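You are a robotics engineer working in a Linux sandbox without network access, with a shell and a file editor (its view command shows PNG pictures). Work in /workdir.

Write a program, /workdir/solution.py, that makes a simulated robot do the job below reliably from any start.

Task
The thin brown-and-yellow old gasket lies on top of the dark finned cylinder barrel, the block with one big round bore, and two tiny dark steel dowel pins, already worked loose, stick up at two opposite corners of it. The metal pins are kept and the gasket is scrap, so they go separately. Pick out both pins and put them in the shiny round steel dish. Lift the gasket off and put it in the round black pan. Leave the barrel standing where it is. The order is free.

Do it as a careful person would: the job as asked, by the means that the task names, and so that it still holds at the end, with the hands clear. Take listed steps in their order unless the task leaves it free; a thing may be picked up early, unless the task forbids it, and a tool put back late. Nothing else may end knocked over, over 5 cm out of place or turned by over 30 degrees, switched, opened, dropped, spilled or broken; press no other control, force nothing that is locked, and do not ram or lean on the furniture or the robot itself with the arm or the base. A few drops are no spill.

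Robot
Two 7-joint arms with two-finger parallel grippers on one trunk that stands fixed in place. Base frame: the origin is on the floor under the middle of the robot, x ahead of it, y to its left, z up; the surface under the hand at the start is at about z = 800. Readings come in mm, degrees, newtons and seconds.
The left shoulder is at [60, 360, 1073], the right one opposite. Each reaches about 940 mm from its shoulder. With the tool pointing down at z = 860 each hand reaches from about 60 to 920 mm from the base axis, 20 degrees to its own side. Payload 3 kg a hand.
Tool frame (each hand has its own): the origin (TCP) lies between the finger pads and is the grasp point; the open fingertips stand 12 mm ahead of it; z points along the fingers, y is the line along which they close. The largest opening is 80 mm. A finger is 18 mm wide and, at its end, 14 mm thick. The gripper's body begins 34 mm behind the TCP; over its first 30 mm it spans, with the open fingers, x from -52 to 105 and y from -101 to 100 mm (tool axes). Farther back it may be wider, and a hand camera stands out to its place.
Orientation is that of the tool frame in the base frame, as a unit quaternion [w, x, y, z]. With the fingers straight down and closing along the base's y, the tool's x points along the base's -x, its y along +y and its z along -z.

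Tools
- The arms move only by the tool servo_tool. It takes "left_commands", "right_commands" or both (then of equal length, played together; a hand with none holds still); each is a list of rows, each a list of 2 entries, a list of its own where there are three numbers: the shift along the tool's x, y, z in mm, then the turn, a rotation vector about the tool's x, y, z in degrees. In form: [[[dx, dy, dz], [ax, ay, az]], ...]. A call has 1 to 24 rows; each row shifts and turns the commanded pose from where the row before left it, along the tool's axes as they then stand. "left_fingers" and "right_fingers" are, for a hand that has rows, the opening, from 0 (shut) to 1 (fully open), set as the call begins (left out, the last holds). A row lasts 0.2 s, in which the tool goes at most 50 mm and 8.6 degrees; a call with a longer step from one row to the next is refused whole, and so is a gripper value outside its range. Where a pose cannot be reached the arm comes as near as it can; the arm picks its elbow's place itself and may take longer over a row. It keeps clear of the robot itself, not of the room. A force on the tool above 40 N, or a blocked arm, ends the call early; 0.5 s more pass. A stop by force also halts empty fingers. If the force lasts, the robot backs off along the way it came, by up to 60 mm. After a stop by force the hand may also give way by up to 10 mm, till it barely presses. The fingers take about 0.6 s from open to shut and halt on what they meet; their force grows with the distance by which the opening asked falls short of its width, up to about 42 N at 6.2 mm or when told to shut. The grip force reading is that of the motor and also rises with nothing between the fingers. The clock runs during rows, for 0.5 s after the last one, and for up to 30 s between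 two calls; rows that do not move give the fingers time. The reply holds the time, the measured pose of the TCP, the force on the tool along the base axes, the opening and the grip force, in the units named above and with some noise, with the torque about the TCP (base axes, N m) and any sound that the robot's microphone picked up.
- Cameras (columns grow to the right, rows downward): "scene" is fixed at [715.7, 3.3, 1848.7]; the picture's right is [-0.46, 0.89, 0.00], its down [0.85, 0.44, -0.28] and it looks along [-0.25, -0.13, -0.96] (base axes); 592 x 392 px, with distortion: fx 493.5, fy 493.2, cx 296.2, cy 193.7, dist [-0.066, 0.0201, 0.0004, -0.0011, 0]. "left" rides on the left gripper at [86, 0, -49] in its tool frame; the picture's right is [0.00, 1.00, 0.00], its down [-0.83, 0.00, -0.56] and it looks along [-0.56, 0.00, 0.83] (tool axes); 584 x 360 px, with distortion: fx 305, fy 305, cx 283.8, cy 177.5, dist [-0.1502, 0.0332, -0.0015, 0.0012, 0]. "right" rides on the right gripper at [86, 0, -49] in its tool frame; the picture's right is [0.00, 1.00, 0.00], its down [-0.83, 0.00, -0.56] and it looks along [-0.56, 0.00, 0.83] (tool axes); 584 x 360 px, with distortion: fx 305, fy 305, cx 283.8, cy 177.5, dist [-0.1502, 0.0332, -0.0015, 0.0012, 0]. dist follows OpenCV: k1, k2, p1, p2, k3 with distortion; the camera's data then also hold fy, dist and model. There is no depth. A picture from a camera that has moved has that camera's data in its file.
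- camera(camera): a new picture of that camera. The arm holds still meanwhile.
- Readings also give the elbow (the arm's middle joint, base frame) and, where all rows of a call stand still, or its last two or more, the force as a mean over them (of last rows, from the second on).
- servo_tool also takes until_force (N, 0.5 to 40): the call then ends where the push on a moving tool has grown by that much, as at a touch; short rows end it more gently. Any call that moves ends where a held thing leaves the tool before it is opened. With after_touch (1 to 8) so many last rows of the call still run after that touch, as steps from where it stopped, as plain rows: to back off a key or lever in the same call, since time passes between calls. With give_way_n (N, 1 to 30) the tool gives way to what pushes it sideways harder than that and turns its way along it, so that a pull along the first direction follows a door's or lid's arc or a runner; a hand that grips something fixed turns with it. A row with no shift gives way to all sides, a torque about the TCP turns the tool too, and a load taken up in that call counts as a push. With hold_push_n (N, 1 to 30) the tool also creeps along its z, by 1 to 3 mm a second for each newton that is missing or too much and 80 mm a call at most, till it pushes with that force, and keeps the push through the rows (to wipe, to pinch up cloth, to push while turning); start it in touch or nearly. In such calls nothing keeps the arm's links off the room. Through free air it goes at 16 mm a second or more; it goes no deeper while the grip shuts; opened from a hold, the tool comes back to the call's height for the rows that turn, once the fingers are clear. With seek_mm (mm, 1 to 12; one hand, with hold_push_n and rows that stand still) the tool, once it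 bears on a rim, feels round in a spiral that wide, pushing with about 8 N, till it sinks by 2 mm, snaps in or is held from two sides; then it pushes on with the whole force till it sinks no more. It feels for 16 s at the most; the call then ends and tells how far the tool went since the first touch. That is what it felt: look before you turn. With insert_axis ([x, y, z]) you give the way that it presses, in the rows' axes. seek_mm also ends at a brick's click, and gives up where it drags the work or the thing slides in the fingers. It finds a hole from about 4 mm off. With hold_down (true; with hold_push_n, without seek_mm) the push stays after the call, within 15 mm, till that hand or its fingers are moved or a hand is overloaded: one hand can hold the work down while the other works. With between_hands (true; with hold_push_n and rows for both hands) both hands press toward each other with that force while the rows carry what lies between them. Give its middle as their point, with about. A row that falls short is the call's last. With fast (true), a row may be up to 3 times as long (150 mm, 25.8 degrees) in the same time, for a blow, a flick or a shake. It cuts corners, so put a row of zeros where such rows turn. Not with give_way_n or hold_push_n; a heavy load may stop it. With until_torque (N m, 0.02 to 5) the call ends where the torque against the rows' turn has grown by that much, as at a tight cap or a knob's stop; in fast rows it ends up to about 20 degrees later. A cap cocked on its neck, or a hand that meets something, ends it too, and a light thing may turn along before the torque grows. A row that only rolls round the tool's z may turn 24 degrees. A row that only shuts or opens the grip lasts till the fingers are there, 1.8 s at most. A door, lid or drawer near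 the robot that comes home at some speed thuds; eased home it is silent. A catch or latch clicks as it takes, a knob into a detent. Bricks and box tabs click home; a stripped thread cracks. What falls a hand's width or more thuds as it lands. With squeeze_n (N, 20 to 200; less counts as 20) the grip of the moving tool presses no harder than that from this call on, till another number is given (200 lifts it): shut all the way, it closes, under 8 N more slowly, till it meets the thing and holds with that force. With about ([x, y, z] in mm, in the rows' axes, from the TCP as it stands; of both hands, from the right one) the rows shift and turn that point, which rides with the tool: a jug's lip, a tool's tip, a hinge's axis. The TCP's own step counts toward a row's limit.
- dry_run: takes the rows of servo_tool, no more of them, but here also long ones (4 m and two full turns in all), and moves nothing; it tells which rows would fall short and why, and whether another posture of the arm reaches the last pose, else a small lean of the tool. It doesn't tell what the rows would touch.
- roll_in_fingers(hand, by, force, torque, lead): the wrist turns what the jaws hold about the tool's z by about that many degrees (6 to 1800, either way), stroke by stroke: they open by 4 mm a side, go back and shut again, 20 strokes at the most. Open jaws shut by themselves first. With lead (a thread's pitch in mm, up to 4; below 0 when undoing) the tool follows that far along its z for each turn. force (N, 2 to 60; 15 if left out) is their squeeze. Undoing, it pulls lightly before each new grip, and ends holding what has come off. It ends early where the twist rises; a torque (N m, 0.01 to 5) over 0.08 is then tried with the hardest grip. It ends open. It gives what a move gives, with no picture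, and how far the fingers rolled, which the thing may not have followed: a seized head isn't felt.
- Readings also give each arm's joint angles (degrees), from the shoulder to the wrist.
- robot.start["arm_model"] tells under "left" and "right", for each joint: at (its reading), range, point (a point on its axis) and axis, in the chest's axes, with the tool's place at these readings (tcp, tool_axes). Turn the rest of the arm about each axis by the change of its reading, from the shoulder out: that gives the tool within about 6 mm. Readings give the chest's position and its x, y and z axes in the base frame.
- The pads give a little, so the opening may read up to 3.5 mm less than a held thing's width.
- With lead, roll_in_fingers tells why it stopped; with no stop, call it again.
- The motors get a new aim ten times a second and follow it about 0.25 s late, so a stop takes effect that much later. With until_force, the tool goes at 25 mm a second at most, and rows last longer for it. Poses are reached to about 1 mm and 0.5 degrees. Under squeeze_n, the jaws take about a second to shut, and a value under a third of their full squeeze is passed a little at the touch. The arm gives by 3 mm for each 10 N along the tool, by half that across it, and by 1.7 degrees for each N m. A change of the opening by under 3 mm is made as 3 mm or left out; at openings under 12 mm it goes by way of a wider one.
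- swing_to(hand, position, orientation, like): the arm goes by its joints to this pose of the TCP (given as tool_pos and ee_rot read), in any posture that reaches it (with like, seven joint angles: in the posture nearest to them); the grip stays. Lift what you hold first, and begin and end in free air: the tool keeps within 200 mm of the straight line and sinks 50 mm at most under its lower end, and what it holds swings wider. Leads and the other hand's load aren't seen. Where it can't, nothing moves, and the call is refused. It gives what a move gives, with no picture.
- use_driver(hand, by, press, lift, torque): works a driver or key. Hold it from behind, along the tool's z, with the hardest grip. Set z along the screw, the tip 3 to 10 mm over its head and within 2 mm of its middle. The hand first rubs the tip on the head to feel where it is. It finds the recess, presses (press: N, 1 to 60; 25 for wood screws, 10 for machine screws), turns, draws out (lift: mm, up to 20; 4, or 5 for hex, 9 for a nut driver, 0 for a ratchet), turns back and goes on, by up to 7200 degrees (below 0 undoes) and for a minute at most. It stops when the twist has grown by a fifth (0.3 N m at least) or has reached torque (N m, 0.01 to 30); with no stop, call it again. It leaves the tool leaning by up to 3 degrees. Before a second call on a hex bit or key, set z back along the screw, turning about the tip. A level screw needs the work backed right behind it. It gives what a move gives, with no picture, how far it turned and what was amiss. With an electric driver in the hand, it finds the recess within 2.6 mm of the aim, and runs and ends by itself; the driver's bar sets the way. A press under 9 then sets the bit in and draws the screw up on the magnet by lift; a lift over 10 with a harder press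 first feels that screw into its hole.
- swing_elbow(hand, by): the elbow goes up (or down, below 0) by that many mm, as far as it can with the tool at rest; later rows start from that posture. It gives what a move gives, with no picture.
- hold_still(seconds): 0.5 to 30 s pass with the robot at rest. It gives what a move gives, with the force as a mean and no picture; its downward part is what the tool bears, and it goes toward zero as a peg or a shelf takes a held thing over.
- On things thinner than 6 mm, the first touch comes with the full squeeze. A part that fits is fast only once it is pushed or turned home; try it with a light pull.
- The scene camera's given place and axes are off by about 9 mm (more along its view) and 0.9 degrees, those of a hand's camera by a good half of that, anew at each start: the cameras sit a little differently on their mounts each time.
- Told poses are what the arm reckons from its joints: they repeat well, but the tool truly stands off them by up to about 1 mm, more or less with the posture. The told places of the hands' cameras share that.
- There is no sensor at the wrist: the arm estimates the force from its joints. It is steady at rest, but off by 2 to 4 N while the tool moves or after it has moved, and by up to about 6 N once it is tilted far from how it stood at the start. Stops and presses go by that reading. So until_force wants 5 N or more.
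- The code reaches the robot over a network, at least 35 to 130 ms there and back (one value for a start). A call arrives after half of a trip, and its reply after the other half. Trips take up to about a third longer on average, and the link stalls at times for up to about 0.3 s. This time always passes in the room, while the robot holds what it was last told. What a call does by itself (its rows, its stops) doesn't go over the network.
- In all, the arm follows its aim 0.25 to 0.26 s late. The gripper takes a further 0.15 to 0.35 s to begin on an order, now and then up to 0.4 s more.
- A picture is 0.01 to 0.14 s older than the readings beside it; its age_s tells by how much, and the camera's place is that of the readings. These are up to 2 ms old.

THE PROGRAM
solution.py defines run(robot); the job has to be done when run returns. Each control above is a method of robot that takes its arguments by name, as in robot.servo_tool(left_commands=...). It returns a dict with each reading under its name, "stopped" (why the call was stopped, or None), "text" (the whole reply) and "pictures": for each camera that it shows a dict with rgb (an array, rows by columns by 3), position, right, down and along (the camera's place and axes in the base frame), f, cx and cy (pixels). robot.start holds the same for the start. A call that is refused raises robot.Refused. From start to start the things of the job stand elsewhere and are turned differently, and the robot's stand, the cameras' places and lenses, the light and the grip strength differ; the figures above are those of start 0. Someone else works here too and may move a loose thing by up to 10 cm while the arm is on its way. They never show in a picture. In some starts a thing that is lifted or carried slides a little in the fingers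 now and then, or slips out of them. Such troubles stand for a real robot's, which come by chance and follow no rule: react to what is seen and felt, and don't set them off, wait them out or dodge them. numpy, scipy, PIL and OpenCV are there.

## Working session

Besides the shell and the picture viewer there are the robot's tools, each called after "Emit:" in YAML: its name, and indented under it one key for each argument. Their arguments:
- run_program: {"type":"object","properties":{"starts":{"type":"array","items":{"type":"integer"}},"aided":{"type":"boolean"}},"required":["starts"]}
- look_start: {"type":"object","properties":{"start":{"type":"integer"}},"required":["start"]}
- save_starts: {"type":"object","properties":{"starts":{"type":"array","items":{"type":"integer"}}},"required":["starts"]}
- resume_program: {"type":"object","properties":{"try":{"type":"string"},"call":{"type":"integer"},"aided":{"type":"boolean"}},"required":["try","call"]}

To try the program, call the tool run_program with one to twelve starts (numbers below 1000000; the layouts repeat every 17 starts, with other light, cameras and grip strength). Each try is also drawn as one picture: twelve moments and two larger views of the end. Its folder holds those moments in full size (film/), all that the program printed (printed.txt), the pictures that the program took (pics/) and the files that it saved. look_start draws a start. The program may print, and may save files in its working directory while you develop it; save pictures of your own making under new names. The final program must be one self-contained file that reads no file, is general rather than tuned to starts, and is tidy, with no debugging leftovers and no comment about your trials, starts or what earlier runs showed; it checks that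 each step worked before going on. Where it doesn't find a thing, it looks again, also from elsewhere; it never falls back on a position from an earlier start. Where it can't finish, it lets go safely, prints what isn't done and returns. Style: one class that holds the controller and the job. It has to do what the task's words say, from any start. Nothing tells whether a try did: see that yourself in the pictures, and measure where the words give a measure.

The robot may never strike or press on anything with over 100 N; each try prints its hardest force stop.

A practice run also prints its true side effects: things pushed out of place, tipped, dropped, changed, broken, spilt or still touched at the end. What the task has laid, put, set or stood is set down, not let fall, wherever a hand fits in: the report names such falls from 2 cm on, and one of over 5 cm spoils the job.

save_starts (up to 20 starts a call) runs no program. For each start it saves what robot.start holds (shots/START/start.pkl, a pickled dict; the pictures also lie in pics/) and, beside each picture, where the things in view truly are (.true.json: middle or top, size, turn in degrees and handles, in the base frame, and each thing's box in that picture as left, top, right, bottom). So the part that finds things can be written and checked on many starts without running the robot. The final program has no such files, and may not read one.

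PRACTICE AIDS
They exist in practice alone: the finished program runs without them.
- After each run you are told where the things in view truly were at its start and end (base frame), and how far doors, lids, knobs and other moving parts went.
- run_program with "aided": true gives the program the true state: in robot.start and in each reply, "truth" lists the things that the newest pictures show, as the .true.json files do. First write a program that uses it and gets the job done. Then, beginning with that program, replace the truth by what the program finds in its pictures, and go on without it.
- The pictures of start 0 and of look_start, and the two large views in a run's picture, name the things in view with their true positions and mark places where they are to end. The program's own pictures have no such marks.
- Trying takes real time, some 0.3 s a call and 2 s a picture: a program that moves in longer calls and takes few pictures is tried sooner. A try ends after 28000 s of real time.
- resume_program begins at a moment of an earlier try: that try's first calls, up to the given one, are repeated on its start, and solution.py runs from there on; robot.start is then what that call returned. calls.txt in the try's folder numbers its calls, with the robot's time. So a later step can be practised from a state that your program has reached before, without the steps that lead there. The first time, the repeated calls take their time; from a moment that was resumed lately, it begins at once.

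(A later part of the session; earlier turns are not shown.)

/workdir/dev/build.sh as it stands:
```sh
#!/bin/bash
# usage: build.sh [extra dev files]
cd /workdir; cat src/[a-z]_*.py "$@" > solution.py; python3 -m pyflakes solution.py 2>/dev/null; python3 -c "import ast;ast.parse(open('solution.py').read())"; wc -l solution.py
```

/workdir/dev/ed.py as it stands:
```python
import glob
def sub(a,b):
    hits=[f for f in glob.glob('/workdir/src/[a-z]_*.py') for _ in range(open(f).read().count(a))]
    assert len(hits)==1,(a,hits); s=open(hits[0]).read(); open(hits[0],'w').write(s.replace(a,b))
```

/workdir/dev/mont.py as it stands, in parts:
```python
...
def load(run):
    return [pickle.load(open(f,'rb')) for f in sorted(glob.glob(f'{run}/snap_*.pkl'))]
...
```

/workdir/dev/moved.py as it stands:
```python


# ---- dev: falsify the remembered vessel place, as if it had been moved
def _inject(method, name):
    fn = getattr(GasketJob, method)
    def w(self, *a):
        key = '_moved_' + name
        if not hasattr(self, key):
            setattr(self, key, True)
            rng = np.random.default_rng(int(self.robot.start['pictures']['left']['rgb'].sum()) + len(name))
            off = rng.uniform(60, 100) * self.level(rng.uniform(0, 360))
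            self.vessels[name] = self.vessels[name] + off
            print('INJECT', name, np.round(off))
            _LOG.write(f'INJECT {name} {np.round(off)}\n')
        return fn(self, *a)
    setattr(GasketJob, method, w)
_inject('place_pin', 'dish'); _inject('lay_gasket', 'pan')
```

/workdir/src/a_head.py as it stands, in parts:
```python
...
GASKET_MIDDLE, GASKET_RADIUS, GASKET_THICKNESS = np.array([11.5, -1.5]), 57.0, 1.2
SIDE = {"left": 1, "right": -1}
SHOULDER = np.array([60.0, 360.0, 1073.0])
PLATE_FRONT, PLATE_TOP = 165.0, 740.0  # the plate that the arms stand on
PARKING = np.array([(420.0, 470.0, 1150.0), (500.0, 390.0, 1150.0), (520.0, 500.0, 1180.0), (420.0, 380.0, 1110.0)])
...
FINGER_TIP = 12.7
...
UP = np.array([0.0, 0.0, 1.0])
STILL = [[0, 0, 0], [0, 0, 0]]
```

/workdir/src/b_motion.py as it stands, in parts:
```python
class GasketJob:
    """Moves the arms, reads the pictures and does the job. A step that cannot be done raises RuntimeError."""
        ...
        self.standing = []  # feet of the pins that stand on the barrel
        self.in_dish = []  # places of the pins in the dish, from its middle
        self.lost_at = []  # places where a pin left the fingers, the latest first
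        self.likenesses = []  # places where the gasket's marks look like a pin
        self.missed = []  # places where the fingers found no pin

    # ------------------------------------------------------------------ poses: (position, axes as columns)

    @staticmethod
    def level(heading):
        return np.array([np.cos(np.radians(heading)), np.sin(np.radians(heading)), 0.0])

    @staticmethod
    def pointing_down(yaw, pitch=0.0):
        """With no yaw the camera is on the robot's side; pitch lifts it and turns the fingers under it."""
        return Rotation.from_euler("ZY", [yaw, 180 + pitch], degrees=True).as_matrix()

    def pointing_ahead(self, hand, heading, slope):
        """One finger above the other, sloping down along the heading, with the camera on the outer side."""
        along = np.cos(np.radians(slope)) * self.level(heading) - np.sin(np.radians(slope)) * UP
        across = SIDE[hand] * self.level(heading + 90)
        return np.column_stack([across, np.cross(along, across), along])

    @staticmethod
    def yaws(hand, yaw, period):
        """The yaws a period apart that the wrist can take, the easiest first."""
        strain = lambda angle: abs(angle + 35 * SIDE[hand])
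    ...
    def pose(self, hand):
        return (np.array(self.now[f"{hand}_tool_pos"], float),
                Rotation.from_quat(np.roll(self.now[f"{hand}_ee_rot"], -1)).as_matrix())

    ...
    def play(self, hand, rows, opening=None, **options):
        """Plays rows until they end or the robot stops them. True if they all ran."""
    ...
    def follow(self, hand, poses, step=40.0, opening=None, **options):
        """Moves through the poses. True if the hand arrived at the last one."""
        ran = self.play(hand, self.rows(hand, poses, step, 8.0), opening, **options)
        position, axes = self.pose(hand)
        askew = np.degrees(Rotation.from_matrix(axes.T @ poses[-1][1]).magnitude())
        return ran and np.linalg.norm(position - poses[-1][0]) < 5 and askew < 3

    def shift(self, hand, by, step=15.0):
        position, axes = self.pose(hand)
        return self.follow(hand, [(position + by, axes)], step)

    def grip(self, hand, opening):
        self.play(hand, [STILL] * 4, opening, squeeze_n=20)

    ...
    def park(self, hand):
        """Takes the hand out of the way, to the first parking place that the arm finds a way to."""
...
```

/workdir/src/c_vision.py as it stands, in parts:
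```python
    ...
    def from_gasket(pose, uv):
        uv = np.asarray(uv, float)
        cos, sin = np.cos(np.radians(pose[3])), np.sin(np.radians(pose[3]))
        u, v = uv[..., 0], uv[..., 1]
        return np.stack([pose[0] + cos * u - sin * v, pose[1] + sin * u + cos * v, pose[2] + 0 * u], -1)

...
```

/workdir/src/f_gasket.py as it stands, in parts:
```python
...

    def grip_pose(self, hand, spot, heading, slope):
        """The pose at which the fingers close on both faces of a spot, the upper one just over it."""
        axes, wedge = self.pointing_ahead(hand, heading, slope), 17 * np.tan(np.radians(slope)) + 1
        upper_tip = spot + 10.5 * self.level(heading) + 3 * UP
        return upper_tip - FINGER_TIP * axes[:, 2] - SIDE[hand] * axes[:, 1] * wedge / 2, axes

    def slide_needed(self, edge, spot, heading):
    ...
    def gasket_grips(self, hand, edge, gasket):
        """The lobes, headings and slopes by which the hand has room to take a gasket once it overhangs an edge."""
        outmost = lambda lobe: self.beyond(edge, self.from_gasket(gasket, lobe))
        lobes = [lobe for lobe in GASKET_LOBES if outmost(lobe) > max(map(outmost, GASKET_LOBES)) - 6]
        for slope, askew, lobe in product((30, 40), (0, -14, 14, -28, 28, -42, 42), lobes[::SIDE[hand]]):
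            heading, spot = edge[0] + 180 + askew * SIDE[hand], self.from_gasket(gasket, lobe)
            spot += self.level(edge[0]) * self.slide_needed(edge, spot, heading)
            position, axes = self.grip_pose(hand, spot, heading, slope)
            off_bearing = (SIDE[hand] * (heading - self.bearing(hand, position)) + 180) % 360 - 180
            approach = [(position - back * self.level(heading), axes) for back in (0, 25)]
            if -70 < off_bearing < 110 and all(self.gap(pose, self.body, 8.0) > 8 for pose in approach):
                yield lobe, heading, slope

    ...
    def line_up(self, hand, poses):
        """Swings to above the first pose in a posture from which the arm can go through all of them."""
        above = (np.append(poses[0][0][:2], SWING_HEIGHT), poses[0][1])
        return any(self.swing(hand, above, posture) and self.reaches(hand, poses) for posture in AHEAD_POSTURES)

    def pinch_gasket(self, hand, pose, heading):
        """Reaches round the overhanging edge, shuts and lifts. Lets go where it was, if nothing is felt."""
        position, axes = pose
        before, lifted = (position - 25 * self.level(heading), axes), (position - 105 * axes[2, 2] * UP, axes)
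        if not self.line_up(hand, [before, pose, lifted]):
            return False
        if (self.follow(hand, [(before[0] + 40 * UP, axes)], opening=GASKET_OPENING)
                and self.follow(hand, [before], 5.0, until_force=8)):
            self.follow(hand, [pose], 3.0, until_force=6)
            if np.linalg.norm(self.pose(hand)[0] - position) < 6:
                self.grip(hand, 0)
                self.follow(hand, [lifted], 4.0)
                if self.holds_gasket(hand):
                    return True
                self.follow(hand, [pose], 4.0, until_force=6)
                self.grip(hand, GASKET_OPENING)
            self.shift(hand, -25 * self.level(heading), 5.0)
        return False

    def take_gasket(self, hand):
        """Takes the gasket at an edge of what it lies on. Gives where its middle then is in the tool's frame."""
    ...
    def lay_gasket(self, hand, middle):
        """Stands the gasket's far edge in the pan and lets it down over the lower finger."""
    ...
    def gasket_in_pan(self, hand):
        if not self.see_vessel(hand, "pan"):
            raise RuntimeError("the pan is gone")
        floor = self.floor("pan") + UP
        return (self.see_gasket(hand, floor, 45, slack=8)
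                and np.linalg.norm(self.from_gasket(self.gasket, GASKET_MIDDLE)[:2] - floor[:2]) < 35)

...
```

```bash
cd /workdir; sed -n '/< bring_to_table_edge/,$p' runs/043_start124/log.txt | grep -v "picture\|find_gasket" | awk '/> pinch_gasket/{p=1} p||/> drag_gasket|find_outline|slide_over/' | cut -c1-200 | head -42; ls runs/043_start124/film
```

```text
  > slide_over left (180.50,-269.51) (-26,25) 360.50
    > drag_gasket left 180.50 28.91
        find_outline pic [307.8, 46.0, 801.2] 801.20 74.45 -> ([309.8, 45.0, 801.2, 34.0],0.86) cpu0.2
    > drag_gasket left 180.50 16.65
        find_outline pic [301.4, 45.0, 801.2] 801.20 68.32 -> ([305.4, 45.0, 801.2, 34.0],0.85) cpu0.2
    > drag_gasket left 180.50 14.32
        find_outline pic [298.3, 44.9, 801.2] 801.20 67.16 -> ([299.3, 43.9, 801.2, 34.0],0.88) cpu0.2
    > drag_gasket left 180.50 11.15
        find_outline pic [293.7, 43.8, 801.2] 801.20 65.58 -> ([296.7, 43.8, 801.2, 34.0],0.86) cpu0.2
    > drag_gasket left 180.50 11.58
        find_outline pic [290.9, 43.8, 801.2] 801.20 65.79 -> ([295.9, 43.8, 801.2, 34.0],0.86) cpu0.2
  < slide_over [260.4, 50.0, 800.3]
  > pinch_gasket left ([256.2, 49.9, 805.6],z[0.77, 0.01, -0.64]) 360.50
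    > line_up left (([231.2, 49.7, 805.6],z[0.77, 0.01, -0.64]),([256.2, 49.9, 805.6],z[0.77, 0.01, -0.64]),([256.2, 49.9, 873.1],z[0.77, 0.01, -0.64]))
      > swing left ([231.2, 49.7, 1080.0],z[0.77, 0.01, -0.64]) (45,20,-10,..7,55)
        follow left ([257.6, 43.8, 1080.0],z[-0.0, 0.0, -1.0]) 30.00 -> True | t521.1 p[257.9, 43.7, 1080.6] F[-0.3, 0.0, 0.3] w79.8  q[42, -32, 14, 147, 8, 64, 51]
      < swing True | t523.5 p[230.7, 49.6, 1080.2] F[0.5, 1.0, -0.5] w79.8  q[83, -39, 0, 161, -57, 65, 22]
    < line_up True
    follow left ([231.2, 49.7, 845.6],z[0.77, 0.01, -0.64]) -> True | t525.4 p[230.7, 50.3, 844.7] F[-0.4, 1.4, 1.9] w55.0  q[76, 2, 0, 160, -88, 48, 67]
    follow left ([231.2, 49.7, 805.6],z[0.77, 0.01, -0.64]) 5.00 -> True | t527.6 p[231.5, 49.9, 805.9] F[0.4, 0.4, 2.7] w29.9  q[75, 11, 0, 157, -93, 48, 76]
    follow left ([256.2, 49.9, 805.6],z[0.77, 0.01, -0.64]) 3.00 -> True | t530.0 p[255.8, 50.3, 806.4] F[-1.3, -1.3, 0.6] w29.9  q[73, 12, -1, 156, -97, 47, 75]
    grip left 0 -> None | t532.6 p[255.9, 49.6, 806.3] F[-0.6, -0.1, 1.6] w0.0 
    follow left ([256.2, 49.9, 873.1],z[0.77, 0.01, -0.64]) 4.00 -> True | t536.6 p[255.7, 50.1, 872.3] F[0.1, -0.6, -1.3] w0.0  q[72, -2, 0, 161, -88, 47, 61]
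    > holds_gasket left
    < holds_gasket False
    follow left ([256.2, 49.9, 805.6],z[0.77, 0.01, -0.64]) 4.00 -> True | t543.1 p[256.5, 49.9, 805.6] F[1.2, 0.0, 1.3] w0.0  q[75, 12, -3, 156, -97, 47, 75]
    grip left 30.00 -> None | t544.9 p[256.4, 49.7, 805.8] F[1.6, 0.3, 0.9] w29.9 
    follow left ([231.4, 49.5, 805.8],z[0.77, 0.0, -0.64]) 5.00 -> True | t546.5 p[231.2, 50.0, 805.9] F[2.6, 0.3, -0.1] w29.9  q[78, 11, 0, 157, -93, 48, 76]
  < pinch_gasket False
  > swing left ([420.0, 470.0, 1150.0],z[0.0, -0.0, -1.0]) (0,-20,0,..7,0)
    follow left ([231.2, 50.0, 1080.0],z[0.77, 0.0, -0.63]) 30.00 -> True | t549.1 p[232.1, 49.6, 1080.2] F[0.7, -0.1, -0.3] w29.9  q[82, -39, 0, 161, -57, 65, 21]
  < swing True | t552.0 p[419.6, 470.6, 1150.0] F[-0.1, -0.3, -0.6] w29.9  q[11, -36, -23, 138, -13, 76, -23]
  > see_gasket left [295.9, 43.8, 801.2, 34.0]
    follow left ([262.6, 43.8, 927.7],z[0.0, 0.0, -1.0]) -> True | t557.1 p[263.1, 43.4, 927.0] F[-1.2, 1.4, 0.7] w79.6  q[31, -16, 28, 159, 13, 35, 47]
    find_outline pic [295.9, 43.8, 801.2, 34.0] 801.20 60 -> ([292.9, 92.8, 801.2, -176.0],0.13) cpu0.2
    follow left ([297.0, 43.0, 929.6],z[-0.21, 0.15, -0.97]) -> True | t561.0 p[297.3, 43.1, 929.5] F[-1.0, 1.3, 1.7] w79.6  q[30, -5, 21, 145, 7, 54, 11]
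    find_outline pic [295.9, 43.8, 801.2, 34.0] 801.20 60 -> ([240.9, -10.2, 801.2, -172.0],0.19) cpu0.2
  < see_gasket False
  ! take_gasket RuntimeError('the gasket cannot be gripped')
00_0s.png
01_26s.png
02_56s.png
03_80s.png
04_105s.png
05_134s.png
06_182s.png
07_229s.png
08_287s.png
09_365s.png
10_478s.png
11_562s.png
```

```bash
cd /workdir; grep " 51[5-9]\.[0-9] s\| 52[0-3]\.[0-9] s" runs/043_start124/calls.txt; python3 - <<'E'
exec(open('dev/ed.py').read())
sub('''    def pinch_gasket(self, hand, pose, heading):
        """Reaches round the overhanging edge, shuts and lifts. Lets go where it was, if nothing is felt."""
        position, axes = pose
        before,''','''    def pinch_gasket(self, hand, spot, heading, slope):
        """Reaches round the overhanging spot, shuts and lifts. Lets go where it was, if nothing is felt."""
        position, axes = pose = self.grip_pose(hand, spot, heading, slope)
        before,''')
sub('''            if np.linalg.norm(self.pose(hand)[0] - position) < 6:
                self.grip(hand, 0)
                self.follow(hand, [lifted], 4.0)
''','''            if np.linalg.norm(self.pose(hand)[0] - position) < 6:
                if slope > 30:
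                    # Steep fingers would squeeze the gasket out, so the lower one first tilts it toward them.
                    self.grip(hand, self.wedge(slope))
                    self.shift(hand, (slope - 30) * (2.6 * UP + 0.5 * self.level(heading)), 3.0)
                self.grip(hand, 0)
                self.follow(hand, [lifted], 4.0)
''')
sub('''    def grip_pose(self, hand, spot, heading, slope):
        """The pose at which the fingers close on both faces of a spot, the upper one just over it."""
        axes, wedge = self.pointing_ahead(hand, heading, slope), 17 * np.tan(np.radians(slope)) + 1
        upper_tip = spot + 10.5 * self.level(heading) + 3 * UP
        return upper_tip - FINGER_TIP * axes[:, 2] - SIDE[hand] * axes[:, 1] * wedge / 2, axes
''','''    @staticmethod
    def wedge(slope):
        """The opening at which sloping fingers just take in the edge of the level gasket."""
        return 17 * np.tan(np.radians(slope)) + 1

    def grip_pose(self, hand, spot, heading, slope):
        """The pose at which the fingers close on both faces of a spot, the upper one just over it."""
        axes = self.pointing_ahead(hand, heading, slope)
        upper_tip = spot + 10.5 * self.level(heading) + 3 * UP
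        return upper_tip - FINGER_TIP * axes[:, 2] - SIDE[hand] * axes[:, 1] * self.wedge(slope) / 2, axes
''')
sub('''            position, axes = self.grip_pose(hand, spot, heading, slope)
            if self.pinch_gasket(hand, (position, axes), heading):
                middle = self.from_gasket(self.gasket, GASKET_MIDDLE) - spot
                return np.array([middle @ axes[:, 0], 0, middle @ self.level(heading) + FINGER_TIP - 10.5])
''','''            if self.pinch_gasket(hand, spot, heading, slope):
                middle, across = self.from_gasket(self.gasket, GASKET_MIDDLE) - spot, self.pose(hand)[1][:, 0]
                return np.array([middle @ across, 0, middle @ self.level(heading) + FINGER_TIP - 10.5])
''')
E
cat > dev/e19.py <<'E'

def run(robot):
    J = GasketJob(robot); h = 'left'
    J.barrel = np.array([527.7, -50.3, 888.8, 0.3]); J.vessels = {'dish': np.array([701., -373, 841]), 'pan': np.array([464., 413, 853])}
    J.mount['left'] = np.array([1.8, -2.4, -2.1, 0.2, -0.3, -0.1])
    J.gasket = np.array([295.9, 43.8, 800.3, 34.0]); J.table_edge = (180.5, -269.51)
    J.see_table_edge = J.bring_to_table_edge = J.work_with = lambda h: None
    J.lay_gasket("left", J.take_gasket("left")); J.park("left"); print(J.gasket_in_pan("left"))
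E
dev/build.sh dev/trace.py dev/e19.py
```

```text
365 515.9 s servo_tool
366 516.0 s dry_run
367 518.0 s servo_tool
368 518.9 s servo_tool
369 519.0 s camera
370 521.1 s servo_tool
371 523.5 s swing_to
372 523.6 s dry_run
1212 solution.py
```

Emit:
resume_program:
  try: "043_start124"
  call: 369

```text
start 124: the program crashed; ended at 800 s after 180 calls; force stops 1, the hardest at 40 N; side effects: none; picture: runs/044_start124/film.png
truly, at the start (base frame, mm): dowel pin middle [545.0, -80.0, 896.0], turned -90.0 degrees; steel parts dish middle [702.0, -373.0, 821.0], turned 74.0 degrees; dowel pin middle [515.0, -20.0, 896.0], turned -90.0 degrees; old head gasket middle [545.0, -56.0, 889.0], turned -90.0 degrees; drain pan middle [464.0, 414.0, 826.0], turned -136.0 degrees; cylinder barrel middle [540.0, -52.0, 844.0], turned -90.0 degrees; petrol bottle middle [782.0, 29.0, 843.0], turned 149.0 degrees; air filter box middle [684.0, 438.0, 843.0], turned -90.0 degrees; bottle cap middle [847.0, 138.0, 843.0], turned 149.0 degrees
truly, at the end (base frame, mm): dowel pin middle [694.0, -396.0, 821.0], turned -118.0 degrees; steel parts dish middle [702.0, -373.0, 821.0], turned 74.0 degrees; dowel pin middle [705.0, -371.0, 821.0], turned -121.0 degrees; old head gasket middle [375.0, 27.0, 801.0], turned -61.0 degrees; drain pan middle [464.0, 414.0, 826.0], turned -136.0 degrees; cylinder barrel middle [540.0, -52.0, 844.0], turned -90.0 degrees
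Traceback (most recent call last):
  File "solution.py", line 1212, in run
    J.lay_gasket("left", J.take_gasket("left")); J.park("left"); print(J.gasket_in_pan("left"))
                         ~~~~~~~~~~~~~^^^^^^^^
  File "solution.py", line 1177, in w
    try: r = fn(self, *a, **k)
             ~~^^^^^^^^^^^^^^^
  File "solution.py", line 1054, in take_gasket
    raise RuntimeError("the gasket cannot be gripped")
RuntimeError: the gasket cannot be gripped
```

```bash
cd /workdir; grep "grip left\|holds_gasket [TF]\|pinch_gasket\|2.00 ->\|3.00 ->\|find_outline" runs/044_start124/log.txt | cut -c1-190 | head -24
```

```text
  > pinch_gasket left [260.4, 50.0, 800.3] 360.50 40
    follow left ([256.2, 50.0, 805.6],z[0.77, 0.01, -0.64]) 3.00 -> True | t529.9 p[256.0, 50.3, 805.4] F[-0.7, -1.1, 0.2] w29.9  q[72, 12, 0, 156, -97, 47, 75]
    grip left 15.26 -> None | t531.9 p[256.0, 50.3, 805.4] F[-0.6, -1.2, 0.2] w15.0 
    follow left ([261.0, 50.3, 831.4],z[0.77, 0.01, -0.64]) 3.00 -> True | t534.3 p[261.6, 50.7, 831.4] F[0.6, -0.7, -0.9] w15.0  q[71, 6, 0, 158, -95, 46, 70]
    grip left 0 -> None | t536.3 p[261.4, 50.6, 831.3] F[0.7, -0.6, -1.0] w0.0 
    < holds_gasket False
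    grip left 30.00 -> None | t547.4 p[255.1, 49.2, 805.6] F[0.7, 0.8, 1.0] w29.9 
  < pinch_gasket False
    find_outline pic [295.9, 43.8, 800.3, 34.0] 800.30 60 -> ([315.9, 43.8, 800.3, 34.0],0.89) cpu0.2
        find_outline pic [304.5, 43.7, 800.3] 800.30 71.39 -> ([306.5, 43.7, 800.3, 34.0],0.86) cpu0.2
        find_outline pic [299.8, 43.6, 800.3] 800.30 66.70 -> ([302.8, 42.6, 800.3, 34.0],0.87) cpu0.2
        find_outline pic [297.0, 42.6, 800.3] 800.30 65.84 -> ([300.0, 43.6, 800.3, 34.0],0.87) cpu0.2
        find_outline pic [294.0, 43.5, 800.3] 800.30 65.93 -> ([298.0, 42.5, 800.3, 34.0],0.88) cpu0.2
        find_outline pic [291.6, 42.5, 800.3] 800.30 66.46 -> ([295.6, 43.5, 800.3, 34.0],0.86) cpu0.2
  > pinch_gasket left [260.1, 49.7, 800.4] 360.50 40
    follow left ([255.9, 49.6, 805.7],z[0.77, 0.01, -0.64]) 3.00 -> True | t646.8 p[255.7, 49.5, 805.1] F[-0.5, 1.4, 1.0] w29.9  q[73, 12, 0, 156, -97, 47, 75]
    grip left 15.26 -> None | t649.0 p[255.9, 49.6, 805.0] F[-0.5, 1.4, 0.8] w15.0 
    follow left ([260.9, 49.6, 831.0],z[0.76, 0.01, -0.64]) 3.00 -> True | t651.4 p[261.6, 49.4, 831.5] F[-1.3, 1.6, -2.2] w15.0  q[72, 6, -1, 158, -94, 46, 70]
    grip left 0 -> None | t654.0 p[261.4, 49.3, 831.4] F[-0.4, 2.5, 0.4] w3.0 
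    < holds_gasket False
    grip left 30.00 -> None | t665.5 p[256.2, 49.9, 806.5] F[0.5, -0.1, 2.2] w29.9 
  < pinch_gasket False
    find_outline pic [295.6, 43.5, 800.3, 34.0] 800.30 60 -> ([302.6, 38.5, 800.3, 30.0],0.84) cpu0.2
        find_outline pic [296.7, 38.4, 800.3] 800.30 65.91 -> ([299.7, 38.4, 800.3, 28.0],0.86) cpu0.2
```

```bash
cd /workdir; python3 - <<'E'
import re,glob,collections
C=collections.Counter()
for f in sorted(glob.glob('runs/0[1-4]*/log.txt')):
    cur=None
    for l in open(f):
        m=re.search(r'> pinch_gasket \w+ \(\[([-\d.]+), ([-\d.]+), ([-\d.]+)\],z\[[-\d.]+, [-\d.]+, ([-\d.]+)\]\) ([-\d.]+)',l)
        if m: cur=('table' if float(m[3])<850 else 'barrel',m[4],round((float(m[5])+180)%360-180,-1) if float(m[3])<850 else 0, round(float(m[1]),-1) if float(m[3])<850 else 0)
        m=re.search(r'< pinch_gasket (\w+)',l)
        if m and cur: C[cur+(m[1],)]+=1; cur=None
for k in sorted(C): print(k,C[k])
E
```

```text
('barrel', '-0.5', 0, 0, 'True') 104
('table', '-0.5', 0.0, 310.0, 'True') 2
('table', '-0.5', 0.0, 360.0, 'True') 6
('table', '-0.5', 0.0, 410.0, 'True') 1
('table', '-0.64', -10.0, 240.0, 'False') 1
('table', '-0.64', -10.0, 260.0, 'False') 3
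('table', '-0.64', 0.0, 250.0, 'False') 1
('table', '-0.64', 0.0, 260.0, 'False') 6
('table', '-0.64', 0.0, 260.0, 'True') 2
('table', '-0.64', 10.0, 250.0, 'False') 1
('table', '-0.64', 10.0, 260.0, 'True') 1
```

```bash
cd /workdir; cat > dev/e20.py <<'E'

def run(robot):
    J = GasketJob(robot); h = 'left'
    spot = np.array([260.4, 50.0, 800.3])
    for slope, back in ((33, 12), (30, 12), (30, 25), (30, 45)):
        p, a = J.grip_pose(h, spot, 0.5, slope)
        before = (p - back * J.level(0.5), a)
        if slope == 33: print('line', J.line_up(h, [before]))
        J.follow(h, [(before[0] + 40 * UP, a)], opening=80)
        ok = J.follow(h, [before], 3.0, until_force=8)
        print(slope, back, ok, np.round(J.pose(h)[0] - before[0], 1), J.now['left_contact_force'], J.now['left_torque'], J.now['stopped'] and J.now['stopped'][:70])
        if slope == 30 and back == 12:
            for cam in ('scene', 'right'):
                import PIL.Image; PIL.Image.fromarray(robot.camera(camera=cam)['pictures'][cam]['rgb']).save(f'x_{cam}.png')
        J.follow(h, [(before[0] + 40 * UP, a)])
E
dev/build.sh dev/e20.py
```

```text
1172 solution.py
```

Emit:
resume_program:
  try: "043_start124"
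  call: 369

```text
start 124: the program ran to its end; ended at 545 s after 17 calls; force stops 0; side effects: none; picture: runs/045_start124/film.png
truly, at the start (base frame, mm): dowel pin middle [545.0, -80.0, 896.0], turned -90.0 degrees; steel parts dish middle [702.0, -373.0, 821.0], turned 74.0 degrees; dowel pin middle [515.0, -20.0, 896.0], turned -90.0 degrees; old head gasket middle [545.0, -56.0, 889.0], turned -90.0 degrees; drain pan middle [464.0, 414.0, 826.0], turned -136.0 degrees; cylinder barrel middle [540.0, -52.0, 844.0], turned -90.0 degrees; petrol bottle middle [782.0, 29.0, 843.0], turned 149.0 degrees; air filter box middle [684.0, 438.0, 843.0], turned -90.0 degrees; bottle cap middle [847.0, 138.0, 843.0], turned 149.0 degrees
truly, at the end (base frame, mm): dowel pin middle [694.0, -396.0, 821.0], turned -118.0 degrees; steel parts dish middle [702.0, -373.0, 821.0], turned 74.0 degrees; dowel pin middle [705.0, -371.0, 821.0], turned -121.0 degrees; old head gasket middle [314.0, 47.0, 801.0], turned -57.0 degrees; drain pan middle [464.0, 414.0, 826.0], turned -136.0 degrees; cylinder barrel middle [540.0, -52.0, 844.0], turned -90.0 degrees
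line True
33 12 True [-0.1  0.7 -0.1] [1.5, 0.9, 2.5] [0.39, 0.21, 0.48] None
30 12 True [-0.2  0.   4.9] [0.3, 1.3, 2.1] [0.3, 0.06, 0.48] None
30 25 True [-0.1 -0.3  4.1] [0.3, 1.3, 1.6] [0.31, 0.21, 0.41] None
30 45 True [-0.1  0.2  4.5] [0.6, 1.3, 2.2] [0.37, 0.16, 0.4] None
```

```bash
cd /workdir; python3 - <<'E'
exec(open('dev/ed.py').read())
sub('''                if slope > 30:
                    # Steep fingers would squeeze the gasket out, so the lower one first tilts it toward them.
                    self.grip(hand, self.wedge(slope))
                    self.shift(hand, (slope - 30) * (2.6 * UP + 0.5 * self.level(heading)), 3.0)
''','')
sub('''    @staticmethod
    def wedge(slope):
        """The opening at which sloping fingers just take in the edge of the level gasket."""
        return 17 * np.tan(np.radians(slope)) + 1

''','')
sub('''        axes = self.pointing_ahead(hand, heading, slope)
        upper_tip''','''        axes, wedge = self.pointing_ahead(hand, heading, slope), 17 * np.tan(np.radians(slope)) + 1
        upper_tip''')
sub('self.wedge(slope) / 2','wedge / 2')
sub('product((30, 40), (0, -14','product((30, 34), (0, -14')
sub('165.0, 740.0','165.0, 730.0')
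E
dev/build.sh dev/trace.py dev/e19.py
```

```text
1203 solution.py
```

Emit:
resume_program:
  try: "043_start124"
  call: 369

```text
start 124: the program ran to its end; ended at 576 s after 40 calls; force stops 0; side effects: none; picture: runs/046_start124/film.png
truly, at the start (base frame, mm): dowel pin middle [545.0, -80.0, 896.0], turned -90.0 degrees; steel parts dish middle [702.0, -373.0, 821.0], turned 74.0 degrees; dowel pin middle [515.0, -20.0, 896.0], turned -90.0 degrees; old head gasket middle [545.0, -56.0, 889.0], turned -90.0 degrees; drain pan middle [464.0, 414.0, 826.0], turned -136.0 degrees; cylinder barrel middle [540.0, -52.0, 844.0], turned -90.0 degrees; petrol bottle middle [782.0, 29.0, 843.0], turned 149.0 degrees; air filter box middle [684.0, 438.0, 843.0], turned -90.0 degrees; bottle cap middle [847.0, 138.0, 843.0], turned 149.0 degrees
truly, at the end (base frame, mm): dowel pin middle [694.0, -396.0, 821.0], turned -118.0 degrees; steel parts dish middle [702.0, -373.0, 821.0], turned 74.0 degrees; dowel pin middle [705.0, -371.0, 821.0], turned -121.0 degrees; old head gasket middle [470.0, 415.0, 805.0], turned 5.0 degrees; drain pan middle [464.0, 414.0, 826.0], turned -136.0 degrees; air filter box middle [684.0, 438.0, 843.0], turned -90.0 degrees; pressure plate middle [634.0, 545.0, 812.0], turned -90.0 degrees; large spanner middle [600.0, 625.0, 804.0], turned 144.0 degrees; engine bracket middle [605.0, 648.0, 802.0], turned 144.0 degrees; clutch hub middle [712.0, 540.0, 810.0], turned -90.0 degrees; medium spanner middle [592.0, 697.0, 803.0], turned 136.0 degrees; tommy bar middle [667.0, 652.0, 804.0], turned -71.0 degrees; pipe-handled hammer middle [796.0, 505.0, 813.0], turned -96.0 degrees; small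 spanner middle [687.0, 760.0, 803.0], turned 22.0 degrees
True
```

```bash
cd /workdir; grep "grip left\|holds_gasket [TF]\|pinch_gasket\|2.00 ->" runs/046_start124/log.txt | cut -c1-150 | head -14
```

```text
  > pinch_gasket left [260.4, 50.0, 800.3] 360.50 34
    grip left 0 -> None | t532.5 p[257.0, 49.5, 806.1] F[-1.5, -0.6, 3.7] w8.5 
    < holds_gasket True
  < pinch_gasket True
  < holds_gasket True
  follow left ([456.5, 401.4, 890.0],z[0.27, 0.52, -0.81]) 2.00 -> False | t559.5 p[456.3, 400.2, 897.1] F[-0.3, 1.5, -0.2] w0.9 he force on the tool 
  grip left 40.00 -> None | t561.3 p[456.8, 401.1, 897.0] F[-0.7, 1.1, -1.6] w40.0 
  grip left 80.00 -> None | t563.1 p[456.8, 401.1, 897.0] F[-0.8, 1.0, -1.5] w80.0 
```

```bash
cd /workdir; dev/build.sh dev/trace.py dev/moved.py
```

```text
1212 solution.py
```

Emit:
run_program:
  starts: [121,123,124,125,126]

```text
start 121: the program ran to its end; ended at 321 s after 273 calls; force stops 0; side effects: none; picture: runs/047_start121/film.png
truly, at the start (base frame, mm): dowel pin middle [545.0, 70.0, 896.0], turned -90.0 degrees; steel parts dish middle [764.0, -143.0, 821.0], turned 118.0 degrees; dowel pin middle [515.0, 130.0, 896.0], turned -90.0 degrees; old head gasket middle [545.0, 94.0, 889.0], turned -90.0 degrees; drain pan middle [480.0, 287.0, 826.0], turned 134.0 degrees; cylinder barrel middle [540.0, 98.0, 844.0], turned -90.0 degrees; air filter box middle [684.0, 588.0, 843.0], turned -90.0 degrees; petrol bottle middle [782.0, 179.0, 843.0], turned 149.0 degrees; bottle cap middle [847.0, 288.0, 843.0], turned 149.0 degrees
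truly, at the end (base frame, mm): dowel pin middle [738.0, -151.0, 821.0], turned -163.0 degrees; steel parts dish middle [764.0, -143.0, 821.0], turned 118.0 degrees; dowel pin middle [768.0, -142.0, 818.0], turned 132.0 degrees; old head gasket middle [579.0, 412.0, 851.0], turned 160.0 degrees; drain pan middle [480.0, 287.0, 826.0], turned 134.0 degrees; air filter box middle [684.0, 588.0, 843.0], turned -90.0 degrees
INJECT dish [-68.  31.   0.]
Both pins are in the dish.
INJECT pan [-58.  28.   0.]
Not done: the gasket is not in the pan (the gasket is not seen in the pan).

start 123: the program ran to its end; ended at 328 s after 282 calls; force stops 0; side effects: none; picture: runs/047_start123/film.png
truly, at the start (base frame, mm): dowel pin middle [495.0, 20.0, 896.0], turned -90.0 degrees; steel parts dish middle [602.0, -268.0, 821.0], turned 116.0 degrees; dowel pin middle [465.0, 80.0, 896.0], turned -90.0 degrees; old head gasket middle [495.0, 44.0, 889.0], turned -90.0 degrees; drain pan middle [444.0, 283.0, 826.0], turned 61.0 degrees; cylinder barrel middle [490.0, 48.0, 844.0], turned -90.0 degrees; petrol bottle middle [732.0, 129.0, 843.0], turned 149.0 degrees; air filter box middle [634.0, 538.0, 843.0], turned -90.0 degrees; bottle cap middle [797.0, 238.0, 843.0], turned 149.0 degrees
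truly, at the end (base frame, mm): dowel pin middle [575.0, -271.0, 821.0], turned -125.0 degrees; steel parts dish middle [602.0, -268.0, 821.0], turned 116.0 degrees; dowel pin middle [598.0, -268.0, 821.0], turned -68.0 degrees; old head gasket middle [448.0, 279.0, 805.0], turned -61.0 degrees; drain pan middle [444.0, 284.0, 826.0], turned 61.0 degrees; air filter box middle [634.0, 538.0, 843.0], turned -90.0 degrees; pressure plate middle [584.0, 645.0, 812.0], turned -90.0 degrees; large spanner middle [550.0, 725.0, 804.0], turned 144.0 degrees
INJECT dish [61. -2.  0.]
Both pins are in the dish.
INJECT pan [ 75. -46.   0.]
The gasket is in the pan.

start 124: the program ran to its end; ended at 644 s after 454 calls; force stops 0; side effects: none; picture: runs/047_start124/film.png
truly, at the start (base frame, mm): dowel pin middle [545.0, -80.0, 896.0], turned -90.0 degrees; steel parts dish middle [702.0, -373.0, 821.0], turned 74.0 degrees; dowel pin middle [515.0, -20.0, 896.0], turned -90.0 degrees; old head gasket middle [545.0, -56.0, 889.0], turned -90.0 degrees; drain pan middle [464.0, 414.0, 826.0], turned -136.0 degrees; cylinder barrel middle [540.0, -52.0, 844.0], turned -90.0 degrees; petrol bottle middle [782.0, 29.0, 843.0], turned 149.0 degrees; air filter box middle [684.0, 438.0, 843.0], turned -90.0 degrees; bottle cap middle [847.0, 138.0, 843.0], turned 149.0 degrees
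truly, at the end (base frame, mm): dowel pin middle [674.0, -372.0, 821.0], turned -137.0 degrees; steel parts dish middle [702.0, -373.0, 821.0], turned 74.0 degrees; dowel pin middle [704.0, -374.0, 821.0], turned -140.0 degrees; old head gasket middle [462.0, 419.0, 805.0], turned 141.0 degrees; drain pan middle [466.0, 414.0, 826.0], turned -137.0 degrees; air filter box middle [684.0, 438.0, 843.0], turned -90.0 degrees; pressure plate middle [634.0, 545.0, 812.0], turned -90.0 degrees; large spanner middle [600.0, 625.0, 804.0], turned 144.0 degrees; engine bracket middle [605.0, 648.0, 802.0], turned 144.0 degrees
INJECT dish [48. 60.  0.]
Both pins are in the dish.
INJECT pan [-37.  68.   0.]
The gasket is in the pan.

start 125: the program ran to its end; ended at 260 s after 218 calls; force stops 0; side effects: none; picture: runs/047_start125/film.png
truly, at the start (base frame, mm): dowel pin middle [695.0, -30.0, 896.0], turned -90.0 degrees; steel parts dish middle [867.0, -371.0, 821.0], turned 102.0 degrees; dowel pin middle [665.0, 30.0, 896.0], turned -90.0 degrees; old head gasket middle [695.0, -6.0, 889.0], turned -90.0 degrees; drain pan middle [489.0, 176.0, 826.0], turned 70.0 degrees; cylinder barrel middle [690.0, -2.0, 844.0], turned -90.0 degrees; air filter box middle [834.0, 488.0, 843.0], turned -90.0 degrees
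truly, at the end (base frame, mm): dowel pin middle [840.0, -370.0, 821.0], turned -137.0 degrees; steel parts dish middle [867.0, -371.0, 821.0], turned 102.0 degrees; dowel pin middle [835.0, -339.0, 821.0], turned -129.0 degrees; old head gasket middle [492.0, 169.0, 805.0], turned -78.0 degrees; drain pan middle [489.0, 176.0, 826.0], turned 70.0 degrees
INJECT dish [ 55. -60.   0.]
Both pins are in the dish.
INJECT pan [-88.  43.   0.]
The gasket is in the pan.

start 126: the program ran to its end; ended at 307 s after 255 calls; force stops 0; side effects: none; picture: runs/047_start126/film.png
truly, at the start (base frame, mm): dowel pin middle [645.0, -80.0, 896.0], turned -90.0 degrees; steel parts dish middle [534.0, -230.0, 821.0], turned -5.0 degrees; dowel pin middle [615.0, -20.0, 896.0], turned -90.0 degrees; old head gasket middle [645.0, -56.0, 889.0], turned -90.0 degrees; drain pan middle [471.0, 220.0, 826.0], turned 12.0 degrees; cylinder barrel middle [640.0, -52.0, 844.0], turned -90.0 degrees; air filter box middle [784.0, 438.0, 843.0], turned -90.0 degrees; petrol bottle middle [882.0, 29.0, 843.0], turned 149.0 degrees
truly, at the end (base frame, mm): dowel pin middle [483.0, -247.0, 821.0], turned -116.0 degrees; steel parts dish middle [534.0, -230.0, 821.0], turned -5.0 degrees; dowel pin middle [508.0, -236.0, 821.0], turned -105.0 degrees; old head gasket middle [475.0, 216.0, 805.0], turned -67.0 degrees; drain pan middle [472.0, 221.0, 826.0], turned 11.0 degrees
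INJECT dish [-62. -28.   0.]
Both pins are in the dish.
INJECT pan [-18.  96.   0.]
The gasket is in the pan.
```

```bash
cd /workdir; sed -n '/INJECT pan/,/< lay_gasket/p' runs/047_start121/log.txt | grep -v "picture\|holds_gasket left" | cut -c1-165 | head -24; grep -h "left the" runs/047_start12[1-6]/log.txt | grep "follow left" | cut -c1-170
```

```text
INJECT pan [-58.  28.   0.]
  > lay_gasket left [-25.7, 0.0, 40.2]
    follow left ([398.4, 332.8, 997.0],z[0.49, 0.32, -0.81]) 16.00 -> True | t273.7 p[398.9, 332.6, 996.9] F[1.2, -0.4, 0.1] w0.5  q[23, -43, -17, 173, -66, 38, 2]
    > vessel_stays left pan
      find_vessel pic pan [420.1, 316.3, 853.0] 130 -> [480.1, 282.3, 853.0] cpu0.0
    < vessel_stays False
    < holds_gasket False
  < lay_gasket None
    follow left ([400.4, 485.2, 997.5],z[0.31, 0.5, -0.81]) 16.00 -> False | t290.0 p[441.5, 187.0, 995.8] F[-0.1, 0.0, -1.6] w0.0 the held thing left the tool; t q[45, -
```

```bash
cd /workdir; sed -n '/> pinch_gasket/,/> gasket_in_pan/p' runs/047_start121/log.txt | grep -o "^ *[a-z<> _]\+\|t[0-9.]\+ p\| w[0-9.]\+\|#[0-9]\+\|True\|False" | tr '\n' ' ' | sed 's/  */ /g' | cut -c1-900; echo; python3 - <<'E'
import re,glob,pickle,numpy as np,PIL.Image
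L=open('runs/047_start121/log.txt').read()
n=int(re.search(r'#(\d+)',L[L.index('INJECT pan'):])[1])
a=pickle.load(open(f'runs/047_start121/snap_{n:03d}.pkl','rb'))['pic']['rgb']
b=pickle.load(open(f'runs/047_start121/snap_{n+1:03d}.pkl','rb'))['pic']['rgb']
PIL.Image.fromarray(np.hstack([a,b])).save('v.png')
# widths while carrying
rows=[]
for f in sorted(glob.glob('runs/0[2-4]*/log.txt')):
    T=open(f).read()
    if '< pinch_gasket True' not in T: continue
    s=T[T.index('< pinch_gasket True'):]; s=s[:s.index('grip left 40')] if 'grip left 40' in s else s[:s.index('< lay_gasket')] if '< lay_gasket' in s else ''
    w=[float(x) for x in re.findall(r' w([\d.]+)',s)][:4]
    if w: rows.append((np.mean(w),f[5:17],w))
rows.sort(); print(len(rows)); print(np.round(np.percentile([r[0] for r in rows],[10,25,50,75,90]),2))
for r in rows[:22]: print(r[1:],end='; ')
E
```

```text
 > pinch_gasket left > line_up left > swing left follow left True t252.1 p w80.0 < swing True t255.2 p w80.0 < line_up True follow left True t256.6 p w30.4 follow left True t258.7 p w30.4 follow left True t261.1 p w30.4 grip left t263.6 p w6.1 follow left True t267.3 p w0.6 > holds_gasket left < holds_gasket True < pinch_gasket True < take_gasket > lay_gasket left follow left True t273.7 p w0.5 > vessel_stays left pan picture left #36 find_vessel pic pan < vessel_stays False > holds_gasket left < holds_gasket False < lay_gasket > swing left follow left True t278.0 p w0.5 < swing True t279.7 p w0.3 > gasket_in_pan left 

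82
[ 0.81  0.9   1.    1.1  13.69]
('024_start50/', [0.0]); ('041_start124', [0.0]); ('047_start121', [0.5]); ('037_start87/', [0.6, 0.6, 0.6]); ('039_start112', [0.6, 0.6, 0.6]); ('040_start117', [0.6, 0.6, 0.6, 0.6]); ('040_start115', [0.8, 0.8, 0.8, 0.8]); ('033_start64/', [0.8, 0.8, 0.8]); ('039_start111', [0.8, 0.8, 0.8]); ('024_start47/', [0.9, 0.9, 0.9]); ('024_start52/', [0.9, 0.9, 0.9, 0.9]); ('037_start79/', [0.9, 0.9, 0.9]); ('037_start82/', [0.9, 0.9, 0.9]); ('038_start90/', [0.9, 0.9, 0.9]); ('038_start91/', [0.9, 0.9, 0.9, 0.9]); ('038_start92/', [0.9, 0.9, 0.9]); ('038_start95/', [0.9, 0.9, 0.9, 0.9]); ('038_start98/', [0.9, 0.9, 0.9]); ('039_start107', [0.9, 0.9, 0.9]); ('039_start109', [0.9, 0.9, 0.9]); ('046_start124', [0.9, 0.9, 0.9]); ('047_start126', [0.9, 0.9, 0.9, 0.9]); 
```

View /workdir/v.png

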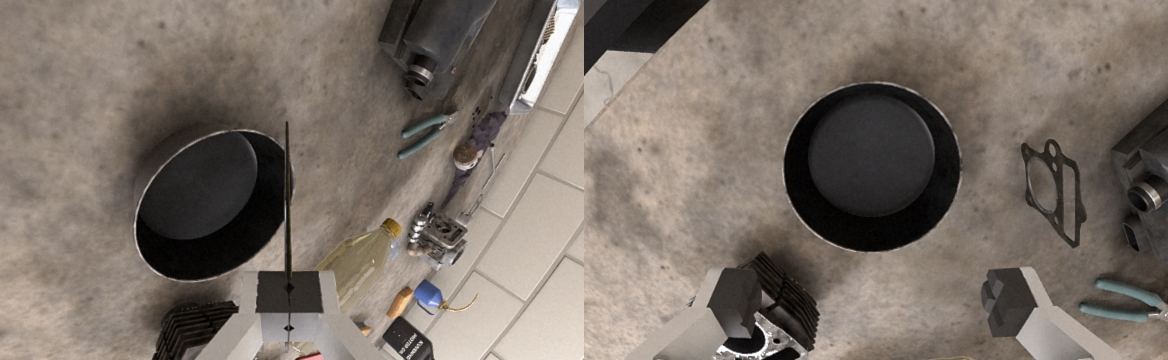

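```bash
cd /workdir; cat > dev/e21.py <<'E'

def run(robot):
    J = GasketJob(robot)
    for h in SIDE:
        out = []
        for k in range(4):
            J.grip(h, 30); a = J.now[f'{h}_grip_width']
            J.grip(h, 0); w = [J.now[f'{h}_grip_width']]; f = [J.now[f'{h}_gripper_force']]
            for _ in range(2):
                J.play(h, [STILL]); w.append(J.now[f'{h}_grip_width'])
            J.shift(h, UP * 30 * (-1) ** k); w.append(J.now[f'{h}_grip_width'])
            out.append((a, w, f[0]))
        print(h, out)
    print(J.now['text'][:10])
E
dev/build.sh dev/e21.py; python3 - <<'E'
import re,glob,collections
C=collections.Counter();D=collections.Counter()
for f in glob.glob('/workdir/runs/0[1-4]*/log.txt'):
    for l in open(f):
        m=re.search(r'grip \w+ 0 ->.* w([\d.]+)',l)
        if m and float(m[1])<2: C[m[1]]+=1
        m=re.search(r'grip \w+ (26|30|40)\.00 ->.* w([\d.]+)',l)
        if m: D[round(float(m[2])-float(m[1]),1)]+=1
print(sorted(C.items())); print(sorted(D.items()))
E
```

```text
1162 solution.py
[('0.0', 50), ('0.3', 1), ('0.6', 1)]
[(-0.6, 8), (-0.5, 37), (-0.4, 22), (-0.3, 18), (-0.2, 8), (-0.1, 30), (0.0, 70), (0.1, 19), (0.2, 44), (0.3, 23), (0.4, 34), (0.5, 30), (0.6, 3)]
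```

Emit:
run_program:
  starts: [121,87,3]

```text
start 121: the program ran to its end; ended at 57 s after 40 calls; force stops 0; side effects: none; picture: runs/048_start121/film.png
truly, at the start (base frame, mm): dowel pin middle [545.0, 70.0, 896.0], turned -90.0 degrees; steel parts dish middle [764.0, -143.0, 821.0], turned 118.0 degrees; dowel pin middle [515.0, 130.0, 896.0], turned -90.0 degrees; old head gasket middle [545.0, 94.0, 889.0], turned -90.0 degrees; drain pan middle [480.0, 287.0, 826.0], turned 134.0 degrees; cylinder barrel middle [540.0, 98.0, 844.0], turned -90.0 degrees; air filter box middle [684.0, 588.0, 843.0], turned -90.0 degrees; petrol bottle middle [782.0, 179.0, 843.0], turned 149.0 degrees; bottle cap middle [847.0, 288.0, 843.0], turned 149.0 degrees
truly, at the end (base frame, mm): dowel pin middle [545.0, 70.0, 896.0], turned -90.0 degrees; steel parts dish middle [764.0, -143.0, 821.0], turned 118.0 degrees; dowel pin middle [515.0, 130.0, 896.0], turned -90.0 degrees; old head gasket middle [545.0, 94.0, 889.0], turned -90.0 degrees; drain pan middle [480.0, 287.0, 826.0], turned 134.0 degrees; cylinder barrel middle [540.0, 98.0, 844.0], turned -90.0 degrees; air filter box middle [684.0, 588.0, 843.0], turned -90.0 degrees; petrol bottle middle [782.0, 179.0, 843.0], turned 149.0 degrees; bottle cap middle [847.0, 288.0, 843.0], turned 149.0 degrees
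left [(31.3, [0.0, 0.0, 0.0, 0.0], 3.7), (30.0, [0.0, 0.0, 0.0, 0.0], 23.4), (30.0, [0.0, 0.0, 0.0, 0.0], 22.9), (30.0, [0.0, 0.0, 0.0, 0.0], 23.2)]
right [(29.9, [0.0, 0.0, 0.0, 0.0], 25.5), (30.0, [0.0, 0.0, 0.0, 0.0], 23.5), (30.0, [0.0, 0.0, 0.0, 0.0], 22.9), (30.0, [0.0, 0.0, 0.0, 0.0], 23.4)]
t: 57.3
le

start 87: the program ran to its end; ended at 62 s after 40 calls; force stops 0; side effects: none; picture: runs/048_start87/film.png
truly, at the start (base frame, mm): dowel pin middle [545.0, 70.0, 896.0], turned -90.0 degrees; steel parts dish middle [764.0, -143.0, 821.0], turned 118.0 degrees; dowel pin middle [515.0, 130.0, 896.0], turned -90.0 degrees; old head gasket middle [545.0, 94.0, 889.0], turned -90.0 degrees; drain pan middle [480.0, 287.0, 826.0], turned 134.0 degrees; cylinder barrel middle [540.0, 98.0, 844.0], turned -90.0 degrees; petrol bottle middle [782.0, 179.0, 843.0], turned 149.0 degrees
truly, at the end (base frame, mm): dowel pin middle [545.0, 70.0, 896.0], turned -90.0 degrees; steel parts dish middle [764.0, -143.0, 821.0], turned 118.0 degrees; dowel pin middle [515.0, 130.0, 896.0], turned -90.0 degrees; old head gasket middle [545.0, 94.0, 889.0], turned -90.0 degrees; drain pan middle [480.0, 287.0, 826.0], turned 134.0 degrees; cylinder barrel middle [540.0, 98.0, 844.0], turned -90.0 degrees; petrol bottle middle [782.0, 179.0, 843.0], turned 149.0 degrees
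left [(28.9, [0.0, 0.0, 0.0, 0.0], 0.0), (30.0, [0.0, 0.0, 0.0, 0.0], 28.2), (30.0, [0.0, 0.0, 0.0, 0.0], 26.5), (30.0, [0.0, 0.0, 0.0, 0.0], 24.7)]
right [(28.9, [0.0, 0.0, 0.0, 0.0], 0.1), (30.0, [0.0, 0.0, 0.0, 0.0], 24.5), (30.0, [0.0, 0.0, 0.0, 0.0], 28.5), (30.0, [0.0, 0.0, 0.0, 0.0], 29.3)]
t: 61.6
le

start 3: the program ran to its end; ended at 61 s after 40 calls; force stops 0; side effects: none; picture: runs/048_start3/film.png
truly, at the start (base frame, mm): dowel pin middle [695.0, -80.0, 896.0], turned -90.0 degrees; steel parts dish middle [517.0, -349.0, 821.0], turned -68.0 degrees; dowel pin middle [665.0, -20.0, 896.0], turned -90.0 degrees; old head gasket middle [695.0, -56.0, 889.0], turned -90.0 degrees; drain pan middle [595.0, 124.0, 826.0], turned -10.0 degrees; cylinder barrel middle [690.0, -52.0, 844.0], turned -90.0 degrees; air filter box middle [834.0, 438.0, 843.0], turned -90.0 degrees
truly, at the end (base frame, mm): dowel pin middle [695.0, -80.0, 896.0], turned -90.0 degrees; steel parts dish middle [517.0, -349.0, 821.0], turned -68.0 degrees; dowel pin middle [665.0, -20.0, 896.0], turned -90.0 degrees; old head gasket middle [695.0, -56.0, 889.0], turned -90.0 degrees; drain pan middle [595.0, 124.0, 826.0], turned -10.0 degrees; cylinder barrel middle [690.0, -52.0, 844.0], turned -90.0 degrees; air filter box middle [834.0, 438.0, 843.0], turned -90.0 degrees
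left [(29.8, [0.0, 0.0, 0.0, 0.0], 34.3), (30.1, [0.0, 0.0, 0.0, 0.0], 25.8), (30.1, [0.0, 0.0, 0.0, 0.0], 14.4), (30.1, [0.0, 0.0, 0.0, 0.0], 14.1)]
right [(29.0, [0.0, 0.0, 0.0, 0.0], 28.6), (30.1, [0.0, 0.0, 0.0, 0.0], 14.4), (30.1, [0.0, 0.0, 0.0, 0.0], 25.5), (30.1, [0.0, 0.0, 0.0, 0.0], 25.6)]
t: 60.7
le
```

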